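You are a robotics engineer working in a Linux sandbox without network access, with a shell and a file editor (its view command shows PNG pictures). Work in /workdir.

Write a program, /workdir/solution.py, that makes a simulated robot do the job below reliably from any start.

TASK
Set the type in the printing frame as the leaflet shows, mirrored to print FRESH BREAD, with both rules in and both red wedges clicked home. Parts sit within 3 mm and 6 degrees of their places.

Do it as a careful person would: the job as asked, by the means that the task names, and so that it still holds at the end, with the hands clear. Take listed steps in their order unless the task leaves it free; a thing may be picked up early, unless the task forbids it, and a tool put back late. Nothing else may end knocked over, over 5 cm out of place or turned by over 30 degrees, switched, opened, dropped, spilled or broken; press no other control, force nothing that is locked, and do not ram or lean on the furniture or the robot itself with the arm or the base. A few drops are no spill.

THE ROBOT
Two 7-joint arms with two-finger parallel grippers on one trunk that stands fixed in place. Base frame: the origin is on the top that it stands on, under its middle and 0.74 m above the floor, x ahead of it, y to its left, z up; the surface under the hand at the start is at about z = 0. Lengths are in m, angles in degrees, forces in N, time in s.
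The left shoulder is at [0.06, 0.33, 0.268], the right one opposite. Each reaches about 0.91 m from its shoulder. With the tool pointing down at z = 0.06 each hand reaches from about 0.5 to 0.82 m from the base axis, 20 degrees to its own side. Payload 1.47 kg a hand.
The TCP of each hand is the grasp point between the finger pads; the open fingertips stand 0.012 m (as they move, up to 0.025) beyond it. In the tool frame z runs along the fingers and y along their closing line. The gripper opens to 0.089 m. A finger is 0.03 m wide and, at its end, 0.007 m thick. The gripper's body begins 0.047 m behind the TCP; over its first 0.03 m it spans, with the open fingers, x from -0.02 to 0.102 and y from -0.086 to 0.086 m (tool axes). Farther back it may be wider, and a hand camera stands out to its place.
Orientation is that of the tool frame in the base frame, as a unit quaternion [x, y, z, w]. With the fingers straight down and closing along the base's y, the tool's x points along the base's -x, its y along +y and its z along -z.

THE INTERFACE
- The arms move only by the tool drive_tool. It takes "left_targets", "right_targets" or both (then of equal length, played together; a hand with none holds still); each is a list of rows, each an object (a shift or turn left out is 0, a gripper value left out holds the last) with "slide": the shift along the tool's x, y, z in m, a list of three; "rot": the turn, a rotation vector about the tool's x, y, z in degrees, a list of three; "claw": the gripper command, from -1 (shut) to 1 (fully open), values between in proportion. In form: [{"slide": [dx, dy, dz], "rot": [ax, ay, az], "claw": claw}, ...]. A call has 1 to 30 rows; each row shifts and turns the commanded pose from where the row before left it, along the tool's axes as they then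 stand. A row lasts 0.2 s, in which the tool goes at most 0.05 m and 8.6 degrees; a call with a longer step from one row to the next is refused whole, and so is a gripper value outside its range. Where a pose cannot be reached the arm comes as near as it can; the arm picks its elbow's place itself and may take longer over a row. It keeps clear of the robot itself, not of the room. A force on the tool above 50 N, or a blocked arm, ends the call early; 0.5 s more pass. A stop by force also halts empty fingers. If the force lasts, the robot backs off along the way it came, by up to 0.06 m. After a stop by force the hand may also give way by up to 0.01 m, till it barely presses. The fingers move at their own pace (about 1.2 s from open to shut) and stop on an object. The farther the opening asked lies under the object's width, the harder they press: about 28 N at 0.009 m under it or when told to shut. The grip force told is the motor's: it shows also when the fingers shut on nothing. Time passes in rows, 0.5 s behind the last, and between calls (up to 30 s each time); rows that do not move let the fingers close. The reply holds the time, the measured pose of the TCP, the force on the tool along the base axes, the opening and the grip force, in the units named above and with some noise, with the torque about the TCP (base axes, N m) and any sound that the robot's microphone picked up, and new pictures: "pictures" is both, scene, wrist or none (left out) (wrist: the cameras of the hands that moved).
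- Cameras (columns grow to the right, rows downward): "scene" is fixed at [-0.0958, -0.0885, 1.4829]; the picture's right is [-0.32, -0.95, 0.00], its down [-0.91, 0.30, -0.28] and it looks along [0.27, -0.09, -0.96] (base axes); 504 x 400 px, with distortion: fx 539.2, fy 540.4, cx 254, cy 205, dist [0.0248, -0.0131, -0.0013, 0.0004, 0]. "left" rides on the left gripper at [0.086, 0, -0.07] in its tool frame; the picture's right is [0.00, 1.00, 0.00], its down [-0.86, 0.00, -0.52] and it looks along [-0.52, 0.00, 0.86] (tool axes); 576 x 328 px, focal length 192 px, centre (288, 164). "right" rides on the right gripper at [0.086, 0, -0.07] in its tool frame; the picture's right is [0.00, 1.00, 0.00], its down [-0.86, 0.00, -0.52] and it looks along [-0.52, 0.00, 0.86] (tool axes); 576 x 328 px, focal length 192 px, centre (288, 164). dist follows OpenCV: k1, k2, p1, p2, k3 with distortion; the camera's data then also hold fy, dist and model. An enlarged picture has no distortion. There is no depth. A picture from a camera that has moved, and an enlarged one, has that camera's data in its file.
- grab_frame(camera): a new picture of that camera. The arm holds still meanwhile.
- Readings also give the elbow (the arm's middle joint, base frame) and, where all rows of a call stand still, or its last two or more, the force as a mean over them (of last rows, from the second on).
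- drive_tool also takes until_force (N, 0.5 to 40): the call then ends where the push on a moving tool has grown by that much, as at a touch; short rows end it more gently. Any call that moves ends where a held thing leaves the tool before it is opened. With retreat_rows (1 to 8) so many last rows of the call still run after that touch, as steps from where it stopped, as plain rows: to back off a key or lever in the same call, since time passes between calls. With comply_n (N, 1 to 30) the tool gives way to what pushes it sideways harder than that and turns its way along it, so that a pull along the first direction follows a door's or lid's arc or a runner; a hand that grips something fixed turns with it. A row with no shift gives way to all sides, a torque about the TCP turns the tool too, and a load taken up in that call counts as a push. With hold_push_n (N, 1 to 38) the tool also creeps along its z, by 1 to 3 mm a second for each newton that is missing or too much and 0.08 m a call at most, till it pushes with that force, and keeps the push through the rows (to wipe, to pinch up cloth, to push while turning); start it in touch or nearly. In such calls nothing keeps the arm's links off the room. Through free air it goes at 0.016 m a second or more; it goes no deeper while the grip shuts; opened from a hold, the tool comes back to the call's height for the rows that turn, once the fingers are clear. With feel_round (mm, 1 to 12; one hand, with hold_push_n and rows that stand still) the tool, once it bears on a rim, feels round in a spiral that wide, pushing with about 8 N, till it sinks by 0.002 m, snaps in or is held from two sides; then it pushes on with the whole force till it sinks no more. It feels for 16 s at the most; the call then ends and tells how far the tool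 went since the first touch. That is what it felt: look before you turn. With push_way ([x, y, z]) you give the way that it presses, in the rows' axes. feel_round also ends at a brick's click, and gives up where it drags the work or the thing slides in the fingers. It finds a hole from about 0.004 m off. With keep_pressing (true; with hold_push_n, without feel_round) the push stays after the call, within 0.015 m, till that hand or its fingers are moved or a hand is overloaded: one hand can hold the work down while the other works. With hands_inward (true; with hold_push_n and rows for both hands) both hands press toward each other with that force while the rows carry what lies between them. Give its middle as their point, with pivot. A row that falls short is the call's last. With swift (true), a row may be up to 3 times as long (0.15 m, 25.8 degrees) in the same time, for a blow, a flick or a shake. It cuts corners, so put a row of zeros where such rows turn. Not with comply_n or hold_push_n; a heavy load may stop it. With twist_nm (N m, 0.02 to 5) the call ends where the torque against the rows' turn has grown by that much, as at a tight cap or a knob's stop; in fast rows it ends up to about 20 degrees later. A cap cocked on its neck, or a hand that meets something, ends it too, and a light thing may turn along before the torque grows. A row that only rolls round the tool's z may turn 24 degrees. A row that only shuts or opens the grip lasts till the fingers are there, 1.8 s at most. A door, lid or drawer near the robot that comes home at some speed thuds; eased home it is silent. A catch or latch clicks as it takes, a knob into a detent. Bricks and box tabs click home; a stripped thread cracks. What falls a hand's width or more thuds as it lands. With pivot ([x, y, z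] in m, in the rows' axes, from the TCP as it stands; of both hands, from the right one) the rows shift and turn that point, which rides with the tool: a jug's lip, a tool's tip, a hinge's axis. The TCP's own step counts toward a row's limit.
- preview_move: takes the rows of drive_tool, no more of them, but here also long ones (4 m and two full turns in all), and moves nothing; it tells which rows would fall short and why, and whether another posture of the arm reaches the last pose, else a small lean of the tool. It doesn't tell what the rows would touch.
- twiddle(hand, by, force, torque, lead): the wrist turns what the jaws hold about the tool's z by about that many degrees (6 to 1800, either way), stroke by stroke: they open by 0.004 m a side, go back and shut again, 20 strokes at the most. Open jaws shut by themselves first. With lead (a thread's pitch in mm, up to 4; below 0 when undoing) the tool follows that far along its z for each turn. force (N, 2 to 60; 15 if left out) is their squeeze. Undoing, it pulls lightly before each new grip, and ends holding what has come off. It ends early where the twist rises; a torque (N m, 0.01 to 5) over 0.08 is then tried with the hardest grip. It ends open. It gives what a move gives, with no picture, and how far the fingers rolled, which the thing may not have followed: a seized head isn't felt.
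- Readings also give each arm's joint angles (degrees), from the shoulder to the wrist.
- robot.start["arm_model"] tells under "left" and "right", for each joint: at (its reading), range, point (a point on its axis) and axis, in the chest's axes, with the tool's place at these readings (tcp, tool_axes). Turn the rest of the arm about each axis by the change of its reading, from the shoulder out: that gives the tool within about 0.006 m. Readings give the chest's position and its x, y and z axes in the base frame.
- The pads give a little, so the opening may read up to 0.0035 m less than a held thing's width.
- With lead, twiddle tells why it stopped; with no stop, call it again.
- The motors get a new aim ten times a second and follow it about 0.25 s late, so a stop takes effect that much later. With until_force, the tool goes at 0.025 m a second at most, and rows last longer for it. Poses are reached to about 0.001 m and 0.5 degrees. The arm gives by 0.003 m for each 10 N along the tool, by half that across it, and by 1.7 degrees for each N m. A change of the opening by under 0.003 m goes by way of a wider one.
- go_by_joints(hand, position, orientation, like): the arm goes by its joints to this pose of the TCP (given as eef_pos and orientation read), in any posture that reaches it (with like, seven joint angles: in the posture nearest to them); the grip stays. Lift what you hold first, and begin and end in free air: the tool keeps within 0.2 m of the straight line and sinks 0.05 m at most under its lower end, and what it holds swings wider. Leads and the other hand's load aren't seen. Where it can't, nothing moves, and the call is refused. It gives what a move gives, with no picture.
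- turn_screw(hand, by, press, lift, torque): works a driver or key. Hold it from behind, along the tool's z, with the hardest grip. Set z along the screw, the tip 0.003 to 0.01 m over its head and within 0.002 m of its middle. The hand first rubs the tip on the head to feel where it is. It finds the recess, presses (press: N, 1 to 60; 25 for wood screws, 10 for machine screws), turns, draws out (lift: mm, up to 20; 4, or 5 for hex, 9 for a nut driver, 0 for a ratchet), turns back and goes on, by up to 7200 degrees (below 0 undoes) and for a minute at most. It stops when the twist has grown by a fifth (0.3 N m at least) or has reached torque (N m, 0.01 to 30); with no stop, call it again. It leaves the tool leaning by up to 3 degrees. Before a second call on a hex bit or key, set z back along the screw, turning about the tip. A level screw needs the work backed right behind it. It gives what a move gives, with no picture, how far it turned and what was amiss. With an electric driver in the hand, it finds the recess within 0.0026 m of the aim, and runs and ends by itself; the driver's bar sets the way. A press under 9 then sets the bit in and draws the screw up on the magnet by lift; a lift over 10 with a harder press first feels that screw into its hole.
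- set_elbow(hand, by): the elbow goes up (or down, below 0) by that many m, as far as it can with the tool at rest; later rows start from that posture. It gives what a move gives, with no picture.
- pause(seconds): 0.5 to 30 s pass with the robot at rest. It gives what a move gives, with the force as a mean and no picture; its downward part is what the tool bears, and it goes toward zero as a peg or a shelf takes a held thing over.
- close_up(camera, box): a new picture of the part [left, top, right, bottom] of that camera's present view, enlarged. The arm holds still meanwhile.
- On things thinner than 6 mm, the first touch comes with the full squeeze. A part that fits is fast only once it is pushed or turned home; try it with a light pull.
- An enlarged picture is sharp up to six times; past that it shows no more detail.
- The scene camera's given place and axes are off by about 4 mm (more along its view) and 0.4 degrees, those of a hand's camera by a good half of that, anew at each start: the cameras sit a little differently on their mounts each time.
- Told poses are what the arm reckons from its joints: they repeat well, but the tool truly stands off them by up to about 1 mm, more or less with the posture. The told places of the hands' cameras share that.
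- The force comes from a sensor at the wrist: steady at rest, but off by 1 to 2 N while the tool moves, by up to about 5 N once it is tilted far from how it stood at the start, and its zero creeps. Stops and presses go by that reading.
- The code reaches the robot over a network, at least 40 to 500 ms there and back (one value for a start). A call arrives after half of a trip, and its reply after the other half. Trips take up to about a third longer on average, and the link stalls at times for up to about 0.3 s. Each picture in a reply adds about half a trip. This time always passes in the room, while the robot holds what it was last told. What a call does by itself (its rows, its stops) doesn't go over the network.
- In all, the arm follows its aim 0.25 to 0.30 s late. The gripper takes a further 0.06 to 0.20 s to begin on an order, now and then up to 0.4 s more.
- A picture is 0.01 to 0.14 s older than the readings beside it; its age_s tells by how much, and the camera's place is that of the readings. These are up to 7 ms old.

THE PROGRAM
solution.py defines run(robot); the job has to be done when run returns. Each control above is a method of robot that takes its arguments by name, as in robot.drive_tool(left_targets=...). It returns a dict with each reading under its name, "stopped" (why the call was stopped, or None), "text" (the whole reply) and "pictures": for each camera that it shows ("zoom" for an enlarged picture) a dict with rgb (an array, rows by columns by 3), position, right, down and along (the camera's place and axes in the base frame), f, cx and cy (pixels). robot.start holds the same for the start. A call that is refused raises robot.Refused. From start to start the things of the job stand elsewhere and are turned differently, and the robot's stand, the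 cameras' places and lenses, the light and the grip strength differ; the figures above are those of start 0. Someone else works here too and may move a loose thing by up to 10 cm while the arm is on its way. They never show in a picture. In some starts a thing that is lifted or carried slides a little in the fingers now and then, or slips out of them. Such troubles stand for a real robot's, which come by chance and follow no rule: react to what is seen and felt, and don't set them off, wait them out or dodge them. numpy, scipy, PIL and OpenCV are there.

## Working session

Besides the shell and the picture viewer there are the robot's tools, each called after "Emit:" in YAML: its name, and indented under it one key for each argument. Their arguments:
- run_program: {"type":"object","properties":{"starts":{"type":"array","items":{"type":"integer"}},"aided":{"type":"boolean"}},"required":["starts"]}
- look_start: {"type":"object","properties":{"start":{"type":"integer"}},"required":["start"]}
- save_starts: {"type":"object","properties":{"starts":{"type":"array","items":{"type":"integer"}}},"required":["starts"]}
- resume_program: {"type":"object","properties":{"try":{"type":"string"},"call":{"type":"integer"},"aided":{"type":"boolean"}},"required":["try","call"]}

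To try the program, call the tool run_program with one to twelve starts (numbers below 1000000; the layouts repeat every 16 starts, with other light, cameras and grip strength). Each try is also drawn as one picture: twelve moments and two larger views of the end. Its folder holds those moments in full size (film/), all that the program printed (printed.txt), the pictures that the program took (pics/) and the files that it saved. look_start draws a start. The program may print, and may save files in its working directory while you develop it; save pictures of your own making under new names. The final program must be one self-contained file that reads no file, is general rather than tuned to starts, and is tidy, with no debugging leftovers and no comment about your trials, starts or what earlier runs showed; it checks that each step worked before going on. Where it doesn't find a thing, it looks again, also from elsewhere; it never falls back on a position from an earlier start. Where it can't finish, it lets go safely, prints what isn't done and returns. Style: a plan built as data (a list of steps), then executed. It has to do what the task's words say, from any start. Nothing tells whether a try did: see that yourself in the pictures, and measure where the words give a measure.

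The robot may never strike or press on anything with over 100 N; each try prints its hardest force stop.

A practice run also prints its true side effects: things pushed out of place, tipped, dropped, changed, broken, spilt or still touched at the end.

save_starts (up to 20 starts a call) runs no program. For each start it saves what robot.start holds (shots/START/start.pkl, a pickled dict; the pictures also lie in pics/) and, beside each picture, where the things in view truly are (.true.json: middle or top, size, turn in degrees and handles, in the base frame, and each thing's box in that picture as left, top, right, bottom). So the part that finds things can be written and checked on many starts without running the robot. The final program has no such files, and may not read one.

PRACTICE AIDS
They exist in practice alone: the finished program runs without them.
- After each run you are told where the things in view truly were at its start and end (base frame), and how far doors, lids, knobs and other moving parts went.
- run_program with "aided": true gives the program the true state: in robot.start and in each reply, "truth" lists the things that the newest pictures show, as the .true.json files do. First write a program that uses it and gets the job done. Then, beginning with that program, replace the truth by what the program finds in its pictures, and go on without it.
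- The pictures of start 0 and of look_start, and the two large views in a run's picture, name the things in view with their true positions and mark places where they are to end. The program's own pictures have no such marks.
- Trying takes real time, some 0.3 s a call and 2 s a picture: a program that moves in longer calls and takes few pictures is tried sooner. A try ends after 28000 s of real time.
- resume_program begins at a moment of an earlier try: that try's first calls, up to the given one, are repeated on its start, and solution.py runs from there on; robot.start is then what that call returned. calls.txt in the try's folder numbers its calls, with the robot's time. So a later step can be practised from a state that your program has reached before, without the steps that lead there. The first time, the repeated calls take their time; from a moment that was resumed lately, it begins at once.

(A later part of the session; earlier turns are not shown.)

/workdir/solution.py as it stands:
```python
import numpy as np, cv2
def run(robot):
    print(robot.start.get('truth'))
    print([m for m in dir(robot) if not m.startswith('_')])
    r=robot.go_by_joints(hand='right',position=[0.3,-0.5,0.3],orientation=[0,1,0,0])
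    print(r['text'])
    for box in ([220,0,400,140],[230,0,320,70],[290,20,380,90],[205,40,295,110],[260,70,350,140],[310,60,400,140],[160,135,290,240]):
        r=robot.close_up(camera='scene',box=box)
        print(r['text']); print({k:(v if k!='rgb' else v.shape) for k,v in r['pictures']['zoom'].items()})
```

```bash
cd /workdir; ls -R runs/003_start3; head -c 6000 runs/003_start3/printed.txt; cat runs/003_start3/calls.txt
```

```text
runs/003_start3:
calls.txt
film
film.png
pics
printed.txt
solution.py

runs/003_start3/film:
00_0s.png
01_0s.png
02_0s.png
03_0s.png
04_0s.png
05_0s.png
06_5s.png
07_5s.png
08_5s.png
09_5s.png
10_5s.png
11_5s.png

runs/003_start3/pics:
000_left.json
000_left.png
000_right.json
000_right.png
000_scene.json
000_scene.png
002_zoom.json
002_zoom.png
003_zoom.json
003_zoom.png
004_zoom.json
004_zoom.png
005_zoom.json
005_zoom.png
006_zoom.json
006_zoom.png
007_zoom.json
007_zoom.png
008_zoom.json
008_zoom.png
[{'name': 'letter f block', 'centre': [0.313, 0.028, 0.012], 'size': [0.026, 0.036, 0.023], 'yaw': -178.0, 'tilt': 0, 'foot_top_z': [0.0, 0.023]}, {'name': 'letter r block', 'centre': [0.39, -0.133, 0.016], 'size': [0.032, 0.036, 0.023], 'yaw': 114.0, 'tilt': 0, 'foot_top_z': [0.004, 0.027]}, {'name': 'letter e block', 'centre': [0.418, 0.078, 0.012], 'size': [0.029, 0.036, 0.023], 'yaw': 51.0, 'tilt': 0, 'foot_top_z': [0.0, 0.023]}, {'name': 'letter s block', 'centre': [0.464, 0.236, 0.012], 'size': [0.03, 0.036, 0.023], 'yaw': 179.0, 'tilt': 0, 'foot_top_z': [0.0, 0.023]}, {'name': 'letter h block', 'centre': [0.097, -0.118, 0.012], 'size': [0.03, 0.036, 0.023], 'yaw': -134.0, 'tilt': 0, 'foot_top_z': [0.0, 0.023]}, {'name': 'letter b block', 'centre': [0.47, -0.303, 0.012], 'size': [0.031, 0.036, 0.023], 'yaw': -153.0, 'tilt': 0, 'foot_top_z':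 [0.0, 0.023]}, {'name': 'letter r block', 'centre': [0.265, -0.169, 0.016], 'size': [0.032, 0.036, 0.023], 'yaw': -169.0, 'tilt': 0, 'foot_top_z': [0.004, 0.027]}, {'name': 'letter e block', 'centre': [0.434, 0.585, 0.016], 'size': [0.029, 0.036, 0.023], 'yaw': 111.0, 'tilt': 0, 'foot_top_z': [0.004, 0.027]}, {'name': 'letter a block', 'centre': [0.238, 0.508, 0.016], 'size': [0.033, 0.036, 0.023], 'yaw': -105.0, 'tilt': 0, 'foot_top_z': [0.004, 0.027]}, {'name': 'letter d block', 'centre': [0.272, 0.364, 0.012], 'size': [0.031, 0.036, 0.023], 'yaw': -7.0, 'tilt': 0, 'foot_top_z': [0.0, 0.023]}, {'name': 'line rule', 'centre': [0.405, 0.339, 0.012], 'size': [0.16, 0.012, 0.023], 'yaw': 153.0, 'tilt': 0, 'foot_top_z': [0.0, 0.023]}, {'name': 'line rule', 'centre': [0.142, 0.083, 0.012], 'size': [0.16, 0.012, 0.023], 'yaw': 77.0, 'tilt': 0, 'foot_top_z': [0.0, 0.023]}, {'name': 'locking wedge', 'centre': [0.202, -0.279, 0.011], 'size': [0.02, 0.036, 0.021], 'yaw': -74.0, 'tilt': 0, 'foot_top_z': [0.0, 0.021]}, {'name': 'locking wedge', 'centre': [0.182, 0.206, 0.011], 'size': [0.02, 0.036, 0.021], 'yaw': -56.0, 'tilt': 0, 'foot_top_z': [0.0, 0.021]}, {'name': 'letter p block', 'centre': [0.355, -0.053, 0.016], 'size': [0.029, 0.036, 0.023], 'yaw': -173.0, 'tilt': 0, 'foot_top_z': [0.004, 0.027]}, {'name': 'letter k block', 'centre': [0.342, 0.461, 0.016], 'size': [0.032, 0.036, 0.023], 'yaw': -87.0, 'tilt': 0, 'foot_top_z': [0.004, 0.027]}]
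['Refused', 'start']
clock: 2.6
left_eef_pos: [0.411, 0.3403, 0.2746]
left_orientation: [0.0, 1.0, 0.0, 0.001]
left_contact_force: [0.3, 0.1, -0.2]
left_torque: [-0.01, 0.04, -0.01]
left_grip_width: 0.0889
left_gripper_force: 0.2
left_joint angles: [67.6, -46.4, -51.3, 130.6, -34.7, 84.0, -148.9]
left_elbow: [0.0261, 0.521, 0.4941]
right_eef_pos: [0.3003, -0.4997, 0.3]
right_orientation: [-0.002, 1.0, -0.002, 0.001]
right_contact_force: [0.2, -0.1, 0.3]
right_torque: [0.01, 0.03, 0.01]
right_grip_width: 0.0889
right_gripper_force: 0.0
right_joint angles: [46.7, -70.0, -44.6, 132.8, -43.2, 104.9, -165.7]
right_elbow: [-0.0929, -0.546, 0.403]
chest position: [0.0001, -0.0001, 0.2681]
chest axes: [[1.0, 0.0, 0.0], [0.0, 1.0, 0.0], [0.0, 0.0, 1.0]]
2.81 times; it has an f, cx and cy of its own
{'position': array([-0.0577, -0.1572,  1.4382]), 'right': array([ 0.5676, -0.8233,  0.    ]), 'down': array([-0.7842, -0.5406, -0.3048]), 'along': array([ 0.2509,  0.173 , -0.9524]), 'f': 1513.3, 'cx': 95.3, 'cy': 572.7, 'age_s': 0.096, 'rgb': (396, 504, 3)}
5.61 times; it has an f, cx and cy of its own
{'position': array([-0.0577, -0.1572,  1.4382]), 'right': array([ 0.5676, -0.8233,  0.    ]), 'down': array([-0.7842, -0.5406, -0.3048]), 'along': array([ 0.2509,  0.173 , -0.9524]), 'f': 3026.6, 'cx': 134.4, 'cy': 1145.5, 'age_s': 0.071, 'rgb': (396, 504, 3)}
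5.62 times; it has an f, cx and cy of its own
{'position': array([-0.0577, -0.1572,  1.4382]), 'right': array([ 0.5676, -0.8233,  0.    ]), 'down': array([-0.7842, -0.5406, -0.3048]), 'along': array([ 0.2509,  0.173 , -0.9524]), 'f': 3029.4, 'cx': -201.7, 'cy': 1035.3, 'age_s': 0.114, 'rgb': (396, 504, 3)}
5.61 times; it has an f, cx and cy of its own
{'position': array([-0.0577, -0.1572,  1.4382]), 'right': array([ 0.5676, -0.8233,  0.    ]), 'down': array([-0.7842, -0.5406, -0.3048]), 'along': array([ 0.2509,  0.173 , -0.9524]), 'f': 3023.8, 'cx': 274.5, 'cy': 923.2, 'age_s': 0.109, 'rgb': (396, 504, 3)}
5.61 times; it has an f, cx and cy of its own
{'position': array([-0.0577, -0.1572,  1.4382]), 'right': array([ 0.5676, -0.8233,  0.    ]), 'down': array([-0.7842, -0.5406, -0.3048]), 'along': array([ 0.2509,  0.173 , -0.9524]), 'f': 3023.8, 'cx': -33.8, 'cy': 755.9, 'age_s': 0.075, 'rgb': (396, 504, 3)}
4.97 times; it has an f, cx and cy of its own
{'position': array([-0.0577, -0.1572,  1.4382]), 'right': array([ 0.5676, -0.8233,  0.    ]), 'down': array([-0.7842, -0.5406, -0.3048]), 'along': array([ 0.2509,  0.173 , -0.9524]), 'f': 2677.2, 'cx': -248.0, 'cy': 716.2, 'age_s': 0.107, 'rgb': (396, 504, 3)}
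3.78 times; it has an f, cx and cy of its own
{'position': array([-0.0577, -0.1572,  1.4382]), 'right': array([ 0.5676, -0.8233,  0.    ]), 'down': array([-0.7842, -0.5406, -0.3048]), 'along': array([ 0.2509,  0.173 , -0.9524]), 'f': 2037.3, 'cx': 361.6, 'cy': 263.6, 'age_s': 0.112, 'rgb': (396, 504, 3)}
1 2.6 s go_by_joints
2 2.8 s close_up
3 3.1 s close_up
4 3.4 s close_up
5 3.8 s close_up
6 4.0 s close_up
7 4.3 s close_up
8 4.7 s close_up
```

View /workdir/runs/003_start3/film.png

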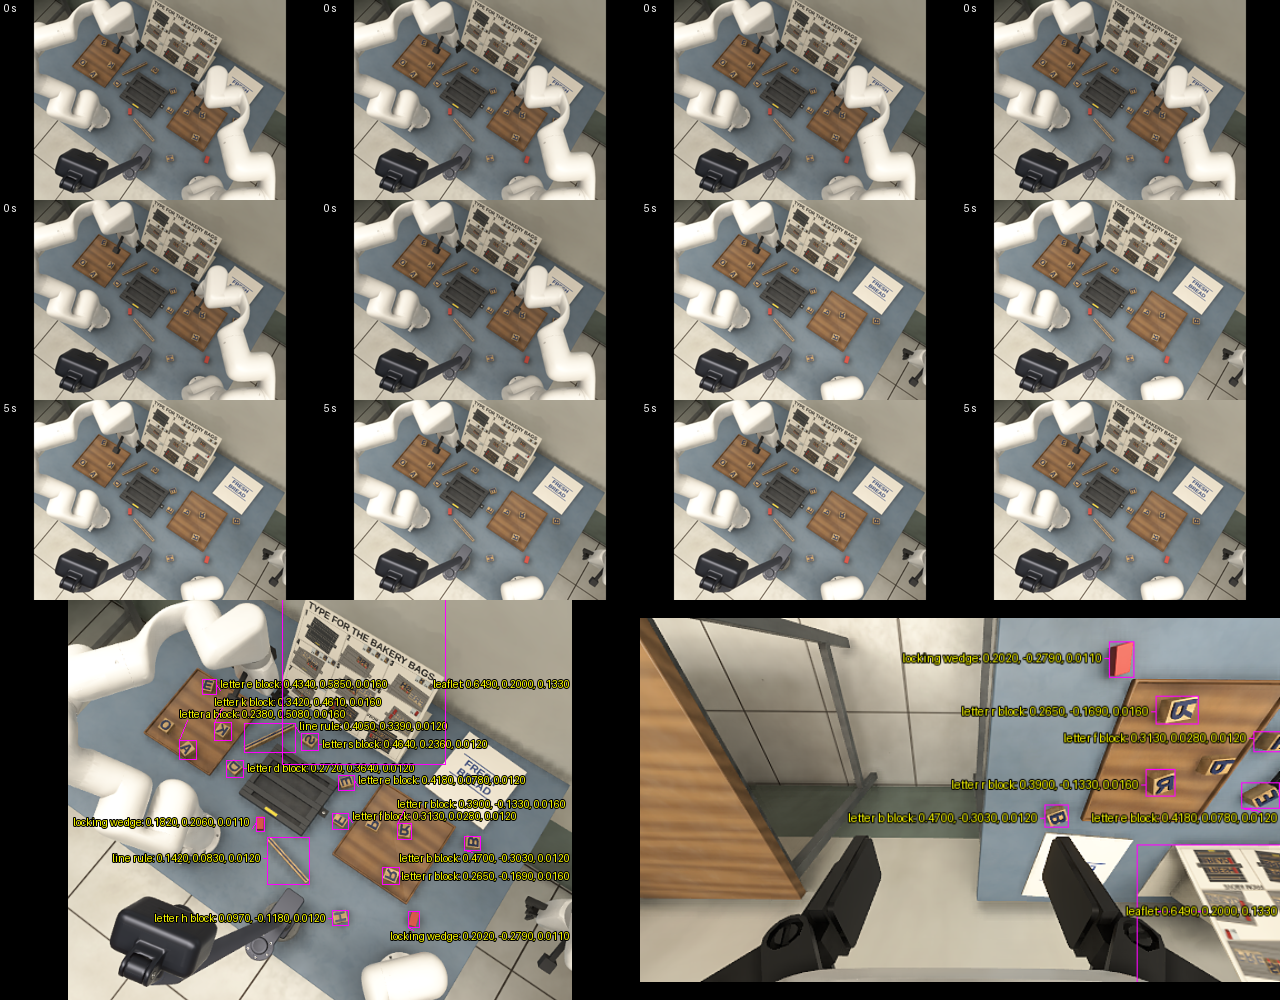

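```bash
cd /workdir; python3 -c "
import cv2,numpy as np
ims=[cv2.imread(f'runs/003_start3/pics/00{i}_zoom.png') for i in range(3,9)]
g=np.vstack([np.hstack(ims[r*3:r*3+3]) for r in range(2)])
cv2.imwrite('/tmp/m0.png',cv2.resize(g,None,fx=1.3,fy=1.3,interpolation=cv2.INTER_CUBIC))
"
```

```text
(no output)
```

View /tmp/m0.png

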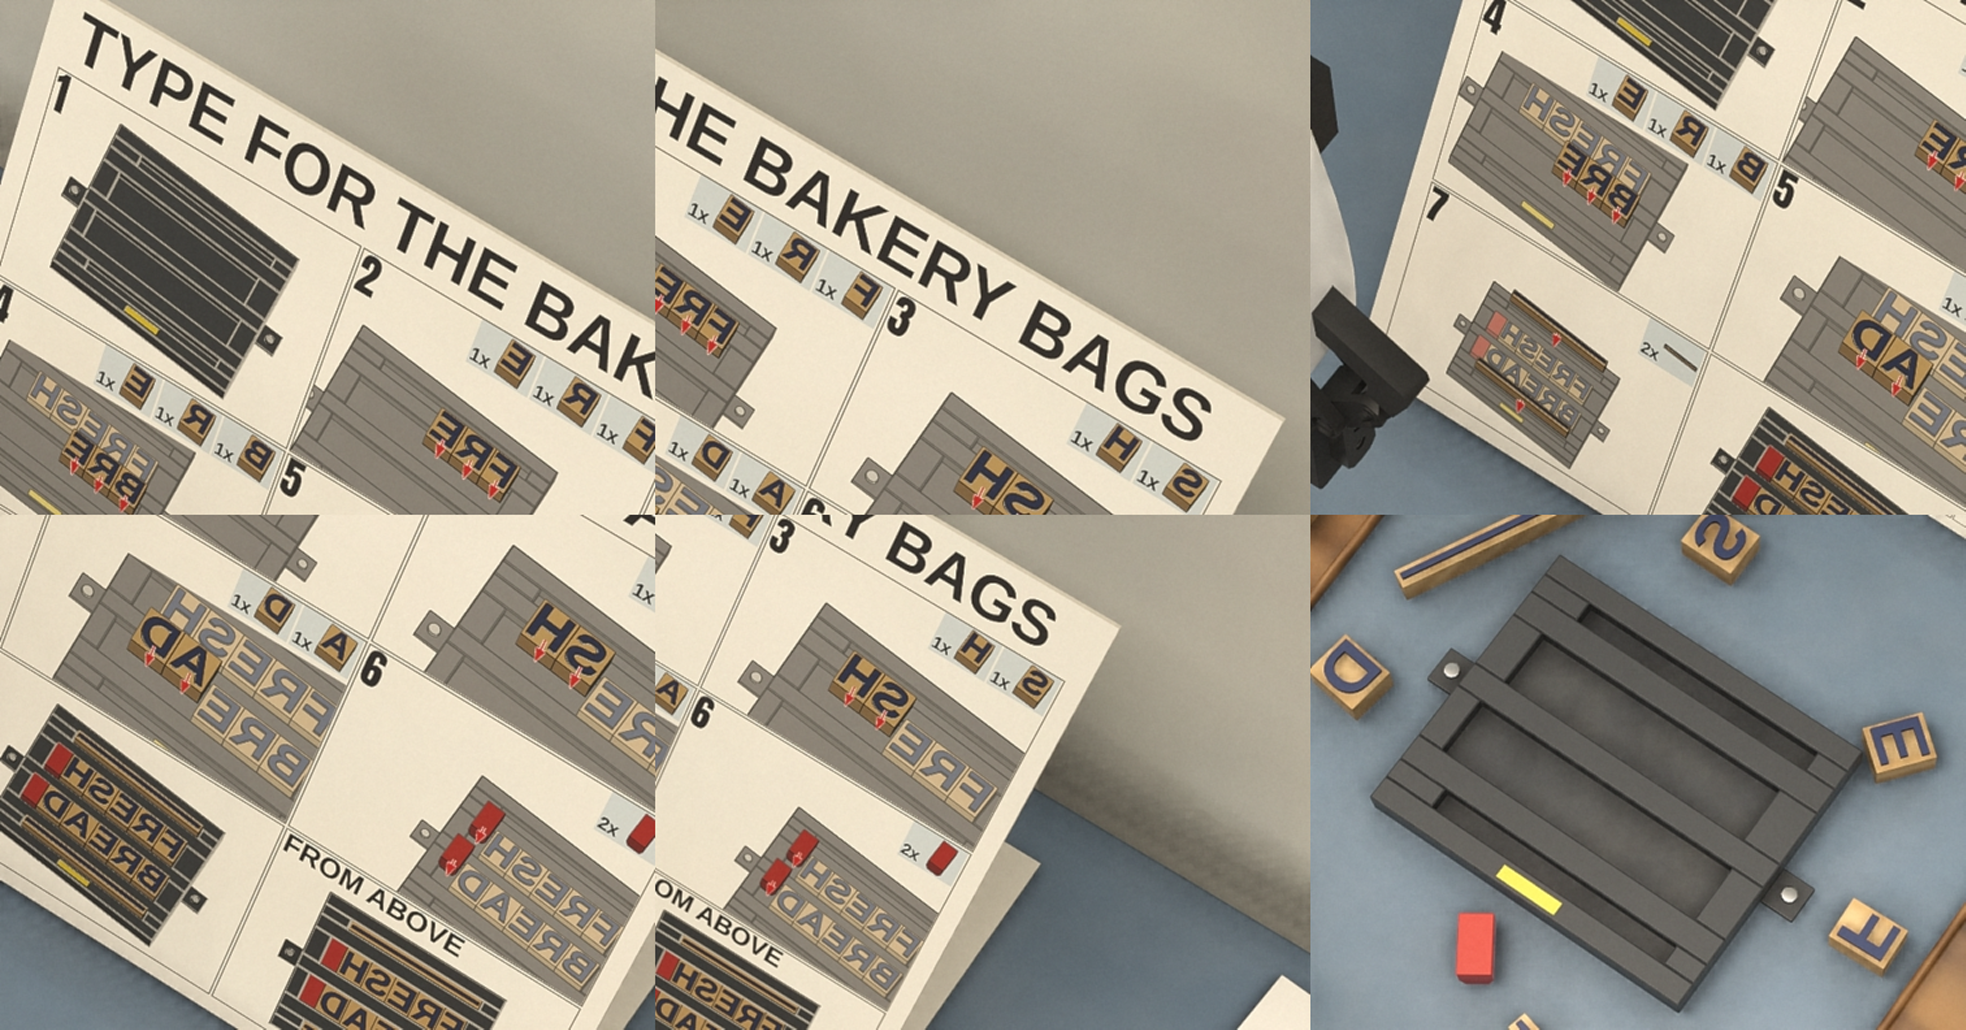

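```bash
mkdir -p /workdir/dev; cd /workdir; cat > dev/base.py <<'EOF'
import numpy as np, cv2, pickle
from scipy.spatial.transform import Rotation as Rot

def down(yaw, pitch=0.0):
    return (Rot.from_euler('z', yaw, degrees=True) * Rot.from_quat([0, 1, 0, 0]) * Rot.from_euler('y', pitch, degrees=True)).as_matrix()

class Rig:
    def __init__(s, robot):
        s.r = robot; s.last = robot.start; s.n=0; s.shots={}
    def call(s, name, **kw):
        r = getattr(s.r, name)(**kw)
        if 'left_eef_pos' in r: s.last = r
        if r.get('stopped'): print('STOP', name, r['stopped'])
        return r
    def pose(s, h):
        return np.array(s.last[h + '_eef_pos']), Rot.from_quat(s.last[h + '_orientation']).as_matrix()
    def rows(s, p0, R0, p1, R1, step=0.045, turn=8.0, claw=None):
        rv = Rot.from_matrix(R0.T @ R1).as_rotvec()
        n = int(max(1, np.ceil(np.linalg.norm(p1 - p0) / step), np.ceil(np.degrees(np.linalg.norm(rv)) / turn)))
        out = []
        for i in range(n):
            R = R0 @ Rot.from_rotvec(rv * i / n).as_matrix()
            row = {'slide': (R.T @ (p1 - p0) / n).tolist(), 'rot': np.degrees(rv / n).tolist()}
            if claw is not None: row['claw'] = claw
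            out.append(row)
        return out
    def move(s, h, p, R=None, step=0.045, claw=None, **kw):
        p0, R0 = s.pose(h)
        rows = s.rows(p0, R0, np.array(p, float), R0 if R is None else R, step, claw=claw)
        for i in range(0, len(rows), 30):
            r = s.call('drive_tool', **{h + '_targets': rows[i:i + 30]}, **kw)
            if r['stopped']: break
        return r
    def go(s, h, p, R, like=None):
        kw = {} if like is None else {'like': list(like)}
        return s.call('go_by_joints', hand=h, position=list(map(float, p)), orientation=Rot.from_matrix(R).as_quat().tolist(), **kw)
    def grip(s, h, claw):
        return s.call('drive_tool', **{h + '_targets': [{'claw': claw}]})
    def cam(s, h):
        p, R = s.pose(h)
        return p + R @ [0.086, 0, -0.07], R @ [0, 1, 0], R @ [-0.856, 0, -0.517], R @ [-0.517, 0, 0.856]
    def zoom(s, h, pts, name=None):
        c, r, d, a = s.cam(h)
        q = np.array(pts) - c
        u = 288 + 191.5 * (q @ r) / (q @ a); v = 164 + 191.5 * (q @ d) / (q @ a)
        box = [int(max(0, u.min())), int(max(0, v.min())), int(min(576, u.max() + 1)), int(min(328, v.max() + 1))]
        rep = s.call('close_up', camera=h, box=box)
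        pic = rep['pictures']['zoom']
        s.keep(name, pic, h); return pic
    def frame(s, h, name=None):
        pic = s.call('grab_frame', camera=h)['pictures'][h]
        s.keep(name, pic, h); return pic
    def keep(s, name, pic, h):
        if name:
            s.shots[name] = dict(pic, tool=s.pose(h) if h != 'scene' else None)
    def save(s):
        pickle.dump(s.shots, open('shots.pkl', 'wb'))
def cube(c, r, z=(0, 0.03)):
    return [[c[0] + i * r, c[1] + j * r, k] for i in (-1, 1) for j in (-1, 1) for k in z]
EOF
cat > dev/e1.py <<'EOF'
def run(robot):
    g = Rig(robot)
    g.move('left',[0.3,0.55,0.3])
    F=np.array([0.305,0.2])
    h='right'
    def look_from(c,yaw,pitch):
        R=down(yaw,pitch)
        r=g.move(h,np.array(c)-R@[0.086,0,-0.07],R)
        return r
    # leaflet
    r=look_from([0.30,0.2,0.30],0,-25); print(r['text'])
    g.frame(h,'leaf')
    for k,(y,z) in enumerate([(0.34,0.19),(0.2,0.19),(0.06,0.19),(0.34,0.12),(0.2,0.12),(0.06,0.12),(0.34,0.04),(0.2,0.04),(0.06,0.04)]):
        g.zoom(h,[[0.553+zz*0.45,y+j*0.075,zz] for j in (-1,1) for zz in (z-0.045,z+0.045)],'leaf%d'%k)
    for n,(c,yaw,pitch) in enumerate([([0.305,0.2,0.25],0,31),([0.20,0.2,0.2],0,0),([0.305,0.08,0.2],90,0)]):
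        r=look_from(c,yaw,pitch); print(r['text'])
        g.frame(h,'f%d'%n)
        g.zoom(h,cube(F,0.13,(0.01,)),'fz%d'%n)
        for i,(a,b) in enumerate([(-1,-1),(-1,1),(1,-1),(1,1)]):
            g.zoom(h,cube(F+[a*0.05,b*0.065],0.06,(0.01,)),'fq%d_%d'%(n,i))
    W=np.array([0.182,0.206])
    for n,yaw in enumerate([-56,34,124]):
        R=down(yaw); g.move(h,[W[0],W[1],0.08],R)
        g.frame(h,'w%d'%n)
        g.zoom(h,cube(W,0.025),'wz%d'%n)
    g.save()
EOF
cat dev/base.py dev/e1.py > solution.py
```

```text
(no output)
```

Emit:
run_program:
  starts: [3]

```text
start 3: the program ran to its end; ended at 37 s after 42 calls; force stops 0; side effects: none; picture: runs/004_start3/film.png
truly, at the start (base frame, m): letter f block middle [0.313, 0.028, 0.012], turned -178.0 degrees; letter r block middle [0.39, -0.133, 0.016], turned 114.0 degrees; letter e block middle [0.418, 0.078, 0.012], turned 51.0 degrees; letter s block middle [0.464, 0.236, 0.012], turned 179.0 degrees; letter h block middle [0.097, -0.118, 0.012], turned -134.0 degrees; letter b block middle [0.47, -0.303, 0.012], turned -153.0 degrees; letter r block middle [0.265, -0.169, 0.016], turned -169.0 degrees; letter e block middle [0.434, 0.585, 0.016], turned 111.0 degrees; letter a block middle [0.238, 0.508, 0.016], turned -105.0 degrees; letter d block middle [0.272, 0.364, 0.012], turned -7.0 degrees; line rule middle [0.405, 0.339, 0.012], turned 153.0 degrees; line rule middle [0.142, 0.083, 0.012], turned 77.0 degrees; locking wedge middle [0.202, -0.279, 0.011], turned -74.0 degrees; locking wedge middle [0.182, 0.206, 0.011], turned -56.0 degrees; letter p block middle [0.355, -0.053, 0.016], turned -173.0 degrees; letter k block middle [0.342, 0.461, 0.016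], turned -87.0 degrees
truly, at the end (base frame, m): letter f block middle [0.313, 0.028, 0.012], turned -178.0 degrees; letter r block middle [0.39, -0.133, 0.016], turned 114.0 degrees; letter e block middle [0.418, 0.078, 0.012], turned 51.0 degrees; letter s block middle [0.464, 0.236, 0.012], turned 179.0 degrees; letter h block middle [0.097, -0.118, 0.012], turned -134.0 degrees; letter b block middle [0.47, -0.303, 0.012], turned -153.0 degrees; letter r block middle [0.265, -0.169, 0.016], turned -169.0 degrees; letter e block middle [0.434, 0.585, 0.016], turned 111.0 degrees; letter a block middle [0.238, 0.508, 0.016], turned -105.0 degrees; letter d block middle [0.272, 0.364, 0.012], turned -7.0 degrees; line rule middle [0.405, 0.339, 0.012], turned 153.0 degrees; line rule middle [0.142, 0.083, 0.012], turned 77.0 degrees; locking wedge middle [0.182, 0.206, 0.011], turned -56.0 degrees; letter o block middle [0.261, 0.604, 0.016], turned -89.0 degrees; type tray middle [0.341, 0.533, 0.006], turned -89.0 degrees; letter k block middle [0.342, 0.461, 0.016], turned -87.0 degrees
, -70.0]
chest position: [0.0001, -0.0001, 0.2681]
chest axes: [[1.0, 0.0, 0.0], [0.0, 1.0, 0.0], [0.0, 0.0, 1.0]]
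clock: 11.5
left_eef_pos: [0.3006, 0.5499, 0.3001]
left_orientation: [0.0, 1.0, 0.0, 0.001]
left_contact_force: [0.1, 0.2, 0.1]
left_torque: [-0.03, 0.01, 0.0]
left_grip_width: 0.0889
left_gripper_force: 0.1
left_joint angles: [50.0, -73.9, -48.2, 127.3, -49.7, 109.9, -169.1]
left_elbow: [-0.085, 0.563, 0.3831]
right_eef_pos: [0.3425, 0.2002, 0.1446]
right_orientation: [-0.001, 0.964, 0.003, -0.266]
right_contact_force: [0.9, -0.8, 0.1]
right_torque: [0.08, 0.12, -0.04]
right_grip_width: 0.0889
right_gripper_force: 0.0
right_joint angles: [47.3, 47.0, 8.6, 64.1, 18.4, 88.0, -129.7]
right_elbow: [0.2241, -0.1411, 0.43]
right joints allow a turn about the tool's z of: [320.0, -50.0]
chest position: [0.0001, -0.0001, 0.2681]
chest axes: [[1.0, 0.0, 0.0], [0.0, 1.0, 0.0], [0.0, 0.0, 1.0]]
clock: 15.1
left_eef_pos: [0.3005, 0.5499, 0.3001]
left_orientation: [0.0, 1.0, 0.0, 0.001]
left_contact_force: [-0.2, 0.1, 0.3]
left_torque: [-0.02, -0.02, 0.0]
left_grip_width: 0.0889
left_gripper_force: 0.1
left_joint angles: [50.0, -73.9, -48.2, 127.3, -49.7, 109.9, -169.1]
left_elbow: [-0.085, 0.563, 0.3831]
right_eef_pos: [0.2854, 0.2005, 0.1302]
right_orientation: [0.0, 1.0, -0.003, 0.0]
right_contact_force: [-0.1, -0.1, 0.2]
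right_torque: [0.01, -0.01, 0.0]
right_grip_width: 0.0889
right_gripper_force: 0.0
right_joint angles: [66.7, 26.0, 0.3, 98.6, -0.2, 55.7, -112.9]
right_elbow: [0.1289, -0.1679, 0.5081]
right joints allow a turn about the tool's z of: [320.0, -70.0]
chest position: [0.0001, -0.0001, 0.2681]
chest axes: [[1.0, 0.0, 0.0], [0.0, 1.0, 0.0], [0.0, 0.0, 1.0]]
clock: 21.0
left_eef_pos: [0.3006, 0.5499, 0.3002]
left_orientation: [0.0, 1.0, 0.0, 0.001]
left_contact_force: [0.1, 0.2, 0.2]
left_torque: [-0.03, 0.01, -0.01]
left_grip_width: 0.0889
left_gripper_force: 0.1
left_joint angles: [50.0, -73.9, -48.2, 127.3, -49.7, 109.9, -169.1]
left_elbow: [-0.085, 0.563, 0.3831]
right_eef_pos: [0.3044, 0.1663, 0.13]
right_orientation: [-0.707, 0.707, -0.002, 0.001]
right_contact_force: [-0.1, 0.0, 0.5]
right_torque: [0.0, -0.03, 0.0]
right_grip_width: 0.0889
right_gripper_force: 0.0
right_joint angles: [7.4, 48.0, 72.5, 102.0, -49.6, 69.1, -175.1]
right_elbow: [0.2802, -0.2511, 0.4519]
right joints allow a turn about the tool's z of: [360.0, 0.0]
chest position: [0.0001, -0.0001, 0.2681]
chest axes: [[1.0, 0.0, 0.0], [0.0, 1.0, 0.0], [0.0, 0.0, 1.0]]
```

```bash
cd /workdir; ls runs/004_start3; cat > dev/v.py <<'EOF'
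import cv2,numpy as np,pickle
def montage(ims,cols,path,scale=1.0,labels=None):
    h=max(i.shape[0] for i in ims); w=max(i.shape[1] for i in ims)
    rows=(len(ims)+cols-1)//cols
    g=np.zeros((rows*h,cols*w,3),np.uint8)
    for k,i in enumerate(ims):
        if i.ndim==2: i=np.dstack([i]*3)
        i=np.ascontiguousarray(i.astype(np.uint8))
        if labels: cv2.putText(i,str(labels[k]),(2,12),0,0.45,(255,255,0),1)
        g[k//cols*h:k//cols*h+i.shape[0],k%cols*w:k%cols*w+i.shape[1]]=i
    if scale!=1: g=cv2.resize(g,None,fx=scale,fy=scale,interpolation=cv2.INTER_AREA if scale<1 else cv2.INTER_CUBIC)
    cv2.imwrite(path,g[:,:,::-1])
def load(run): return pickle.load(open(f'/workdir/runs/{run}/shots.pkl','rb'))
EOF
cd dev; python3 -c "
from v import *
S=load('004_start3')
montage([S['leaf%d'%k]['rgb'] for k in (2,1,0,5,4,3,8,7,6)][::1] and [S['leaf%d'%k]['rgb'][::-1,::-1] for k in range(9)],3,'/tmp/m0.png')
montage([S[k]['rgb'] for k in ('fz0','fz1','fz2','fq0_0','fq1_0','fq1_3','wz0','wz1','wz2','w0','w1','f0')],3,'/tmp/m1.png')
"
```

```text
calls.txt
film
film.png
pics
printed.txt
shots.pkl
solution.py
```

View /tmp/m0.png

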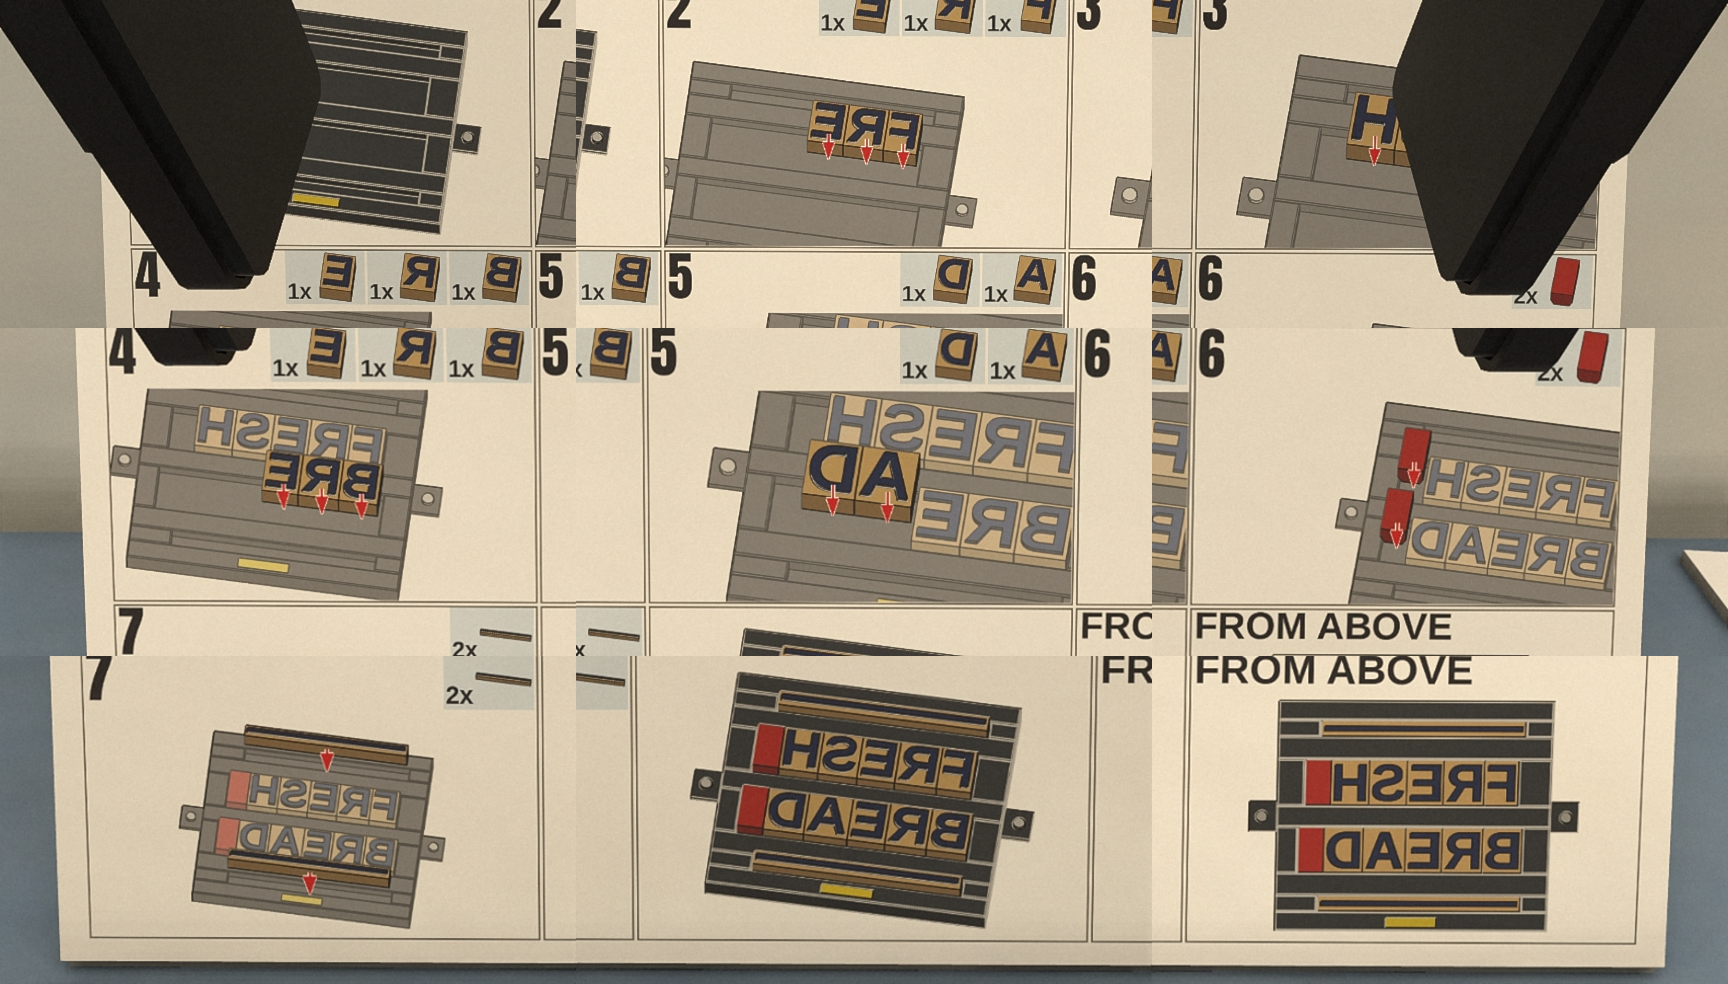

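View /tmp/m1.png

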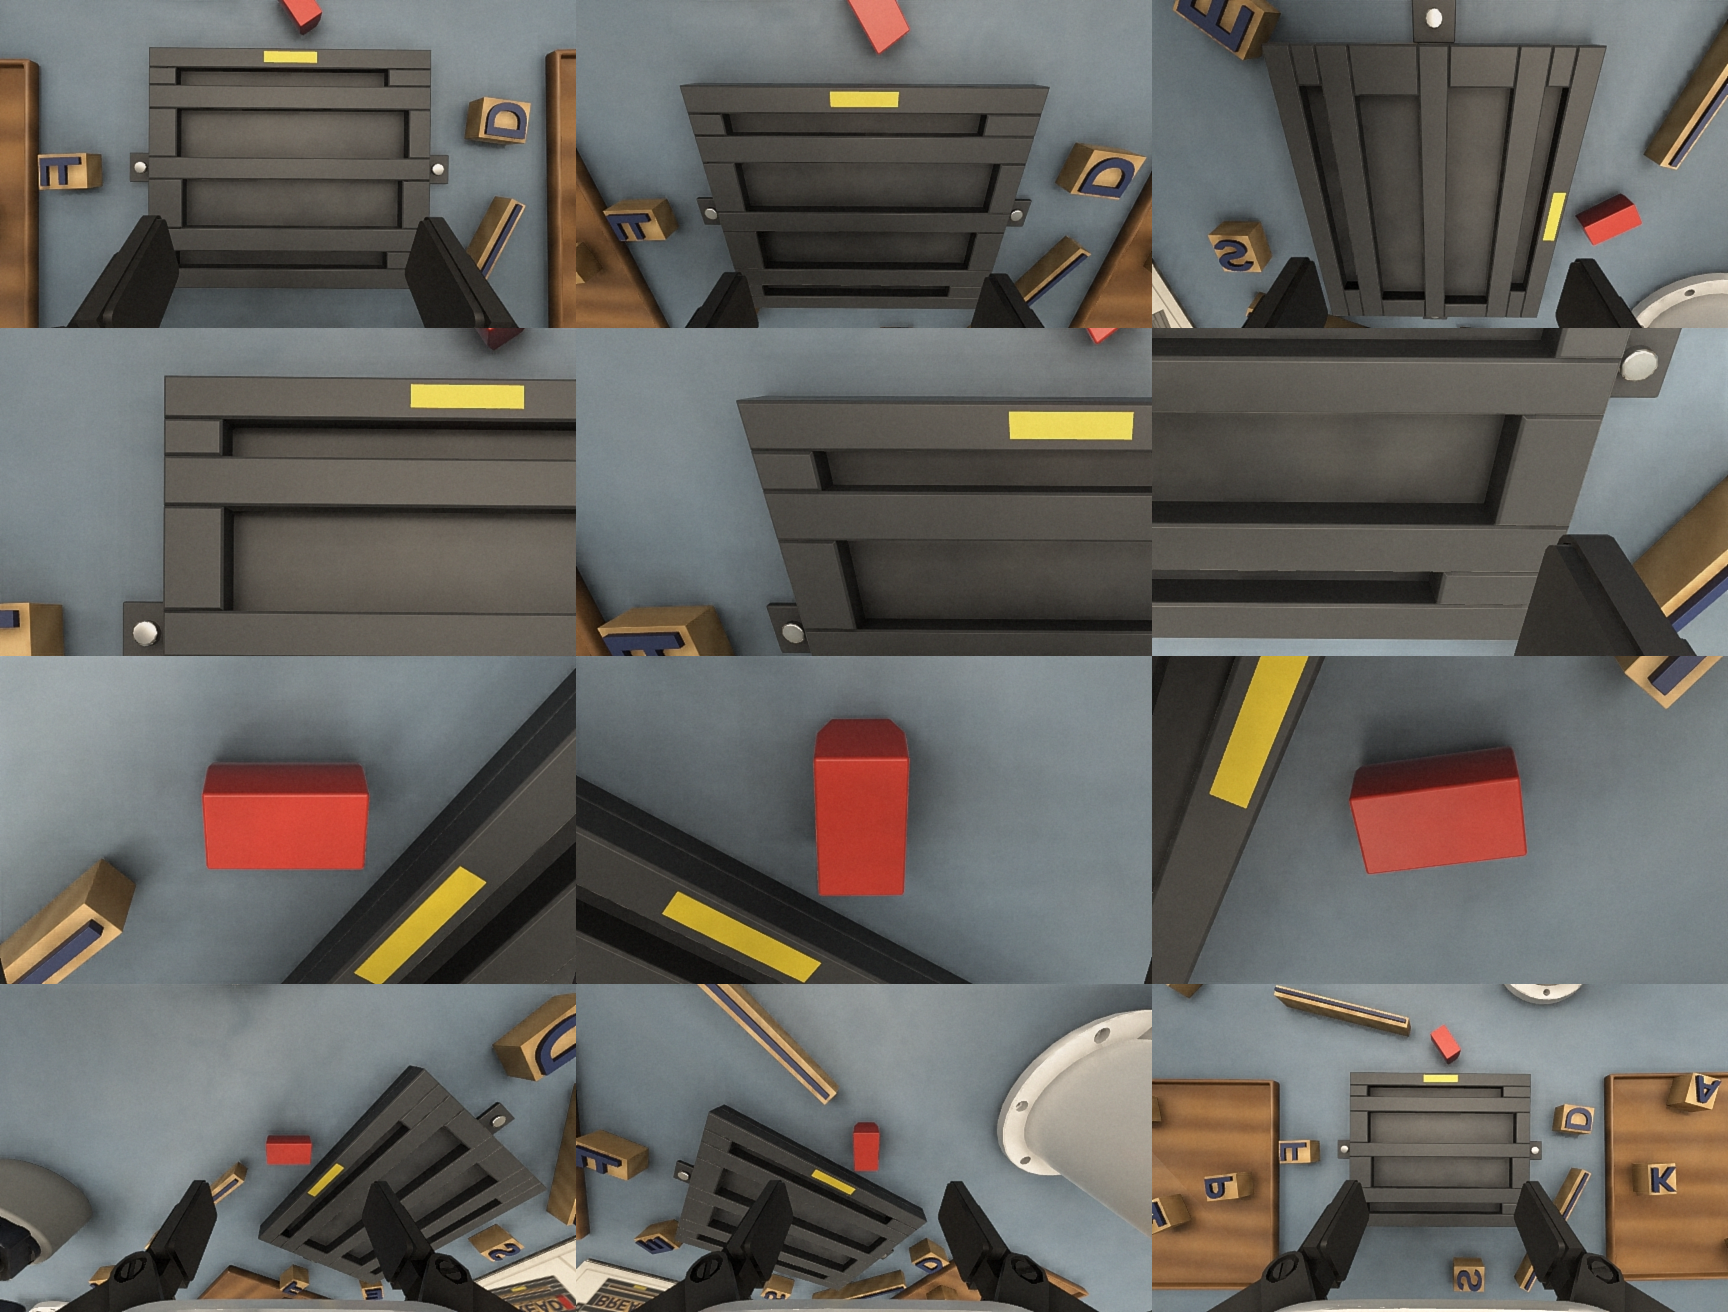

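```bash
cd /workdir/dev; cat >> v.py <<'EOF'
def proj(pic,P):
    q=np.asarray(P,float)-pic['position']
    z=q@pic['along']
    return np.stack([pic['cx']+pic['f']*(q@pic['right'])/z, pic['cy']+pic['f']*(q@pic['down'])/z],-1)
def ortho(pic,c,half,res,z,yaw=0,off=0.5):
    n=int(round(2*half[0]/res)); m=int(round(2*half[1]/res))
    a=half[0]-(np.arange(n)+.5)*res; b=half[1]-(np.arange(m)+.5)*res
    A,B=np.meshgrid(a,b,indexing='ij')
    cs,sn=np.cos(np.radians(yaw)),np.sin(np.radians(yaw))
    P=np.stack([c[0]+A*cs-B*sn,c[1]+A*sn+B*cs,np.full_like(A,z)],-1)
    uv=(proj(pic,P)-off).astype(np.float32)
    return cv2.remap(pic['rgb'],uv[...,0],uv[...,1],cv2.INTER_CUBIC)
EOF
python3 -c "
from v import *
S=load('004_start3')
for k in ['fz0','fz1','fz2','fq0_0','fq1_0','f0']: print(k,{a:b for a,b in S[k].items() if a not in('rgb','tool')})
# yellow mark centre vs height
for z in (0.010,0.014,0.016,0.018,0.020):
  out=[]
  for k in ['fz0','fz1','fz2','fq0_0','fq1_0','wz0','wz1','w0','w1','w2','f0','f1','f2']:
    o=ortho(S[k],(0.22,0.2),(0.03,0.04),0.0001,z).astype(float)
    m=(o[...,0]+o[...,1])/2-o[...,2]>60
    m&=o[...,1]>0.8*o[...,0]
    n,l,st,ce=cv2.connectedComponentsWithStats(m.astype(np.uint8)); i=1+st[1:,4].argmax()
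    out.append((k,round(250-(ce[i][1]+.5)*.1,2),round(240-(ce[i][0]+.5)*.1,2),st[i,2]/10,st[i,3]/10))
  print(z,[(a,float(b),float(c),float(d),float(e)) for a,b,c,d,e in out])
"
```

```text
fz0 {'position': array([0.3056, 0.1992, 0.248 ]), 'right': array([-0.0035,  1.    ,  0.0062]), 'down': array([1.    , 0.0035, 0.0047]), 'along': array([ 0.0046,  0.0062, -1.    ]), 'f': 299.1, 'cx': 289.6, 'cy': 165.6, 'age_s': 0.042}
fz1 {'position': array([0.201 , 0.2007, 0.2002]), 'right': array([ 3.0e-04,  1.0e+00, -4.1e-03]), 'down': array([0.8567, 0.0018, 0.5158]), 'along': array([ 0.5158, -0.0036, -0.8567]), 'f': 281.7, 'cx': 286.5, 'cy': 225.0, 'age_s': 0.046}
fz2 {'position': array([0.3048, 0.0805, 0.1996]), 'right': array([-1.    , -0.0012, -0.0032]), 'down': array([-0.0027,  0.8559,  0.5172]), 'along': array([ 0.0022,  0.5172, -0.8559]), 'f': 302.0, 'cx': 287.2, 'cy': 206.6, 'age_s': 0.025}
fq0_0 {'position': array([0.3056, 0.1992, 0.2481]), 'right': array([-0.0036,  1.    ,  0.0063]), 'down': array([1.    , 0.0035, 0.0048]), 'along': array([ 0.0047,  0.0063, -1.    ]), 'f': 641.0, 'cx': 465.4, 'cy': 301.2, 'age_s': 0.051}
fq1_0 {'position': array([0.201 , 0.2008, 0.2002]), 'right': array([ 3.0e-04,  1.0e+00, -4.1e-03]), 'down': array([0.8568, 0.0019, 0.5157]), 'along': array([ 0.5157, -0.0037, -0.8568]), 'f': 510.7, 'cx': 492.0, 'cy': 325.3, 'age_s': 0.041}
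f0 {'position': array([0.3056, 0.1992, 0.248 ]), 'right': array([-0.0036,  1.    ,  0.0062]), 'down': array([1.    , 0.0036, 0.0046]), 'along': array([ 0.0045,  0.0062, -1.    ]), 'f': 191.5, 'cx': 288.0, 'cy': 164.0, 'age_s': 0.024}
0.01 [('fz0', 220.41, 201.11, 42.8, 9.9), ('fz1', 224.51, 200.94, 43.0, 9.3), ('fz2', 219.34, 204.64, 43.5, 9.8), ('fq0_0', 220.46, 201.19, 42.3, 9.3), ('fq1_0', 224.42, 201.11, 42.7, 9.1), ('wz0', 231.4, 196.66, 43.4, 9.3), ('wz1', 230.77, 202.37, 43.4, 9.4), ('w0', 231.4, 196.82, 44.1, 10.3), ('w1', 230.7, 202.45, 44.2, 10.6), ('w2', 225.25, 202.38, 44.4, 10.0), ('f0', 220.48, 201.33, 43.6, 10.0), ('f1', 224.44, 200.94, 43.5, 10.0), ('f2', 219.28, 204.64, 44.9, 10.5)]
0.014 [('fz0', 221.83, 201.07, 42.1, 9.8), ('fz1', 224.01, 200.93, 42.2, 9.1), ('fz2', 221.14, 202.01, 42.6, 9.5), ('fq0_0', 221.9, 201.15, 41.6, 9.0), ('fq1_0', 223.93, 201.12, 41.8, 9.0), ('wz0', 228.64, 198.94, 42.1, 9.0), ('wz1', 227.41, 201.1, 42.2, 9.2), ('w0', 228.65, 199.09, 42.9, 10.0), ('w1', 227.34, 201.18, 43.0, 10.4), ('w2', 225.08, 200.29, 43.2, 9.8), ('f0', 221.91, 201.29, 42.9, 9.8), ('f1', 223.94, 200.92, 42.7, 9.8), ('f2', 221.08, 202.03, 44.0, 10.2)]
0.016 [('fz0', 222.55, 201.06, 41.7, 9.7), ('fz1', 223.76, 200.93, 41.8, 9.0), ('fz2', 222.05, 200.71, 42.0, 9.5), ('fq0_0', 222.61, 201.14, 41.2, 9.0), ('fq1_0', 223.68, 201.09, 41.4, 8.9), ('wz0', 227.27, 200.08, 41.6, 8.9), ('wz1', 225.73, 200.47, 41.5, 9.0), ('w0', 227.27, 200.22, 42.3, 9.8), ('w1', 225.66, 200.54, 42.4, 10.2), ('w2', 224.99, 199.24, 42.5, 9.6), ('f0', 222.62, 201.28, 42.5, 9.7), ('f1', 223.7, 200.91, 42.2, 9.7), ('f2', 221.99, 200.73, 43.4, 10.2)]
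0.018 [('fz0', 223.27, 201.04, 41.4, 9.6), ('fz1', 223.51, 200.93, 41.3, 8.9), ('fz2', 222.95, 199.4, 41.6, 9.3), ('fq0_0', 223.32, 201.09, 40.9, 8.8), ('fq1_0', 223.44, 201.1, 40.9, 8.8), ('wz0', 225.88, 201.2, 40.9, 8.8), ('wz1', 224.05, 199.83, 41.0, 8.9), ('w0', 225.89, 201.35, 41.6, 9.7), ('w1', 223.98, 199.9, 41.7, 10.1), ('w2', 224.91, 198.19, 41.9, 9.4), ('f0', 223.34, 201.26, 42.2, 9.7), ('f1', 223.46, 200.9, 41.7, 9.6), ('f2', 222.89, 199.41, 43.0, 10.0)]
0.02 [('fz0', 223.98, 201.02, 41.0, 9.6), ('fz1', 223.26, 200.91, 40.8, 8.8), ('fz2', 223.85, 198.09, 41.2, 9.3), ('fq0_0', 224.03, 201.09, 40.5, 8.8), ('fq1_0', 223.21, 201.08, 40.5, 8.7), ('wz0', 224.5, 202.34, 40.3, 8.7), ('wz1', 222.37, 199.2, 40.3, 8.7), ('w0', 224.51, 202.48, 41.0, 9.5), ('w1', 222.3, 199.26, 41.2, 9.9), ('w2', 224.82, 197.14, 41.3, 9.3), ('f0', 224.05, 201.26, 41.8, 9.5), ('f1', 223.21, 200.89, 41.3, 9.5), ('f2', 223.79, 198.1, 42.5, 10.0)]
```

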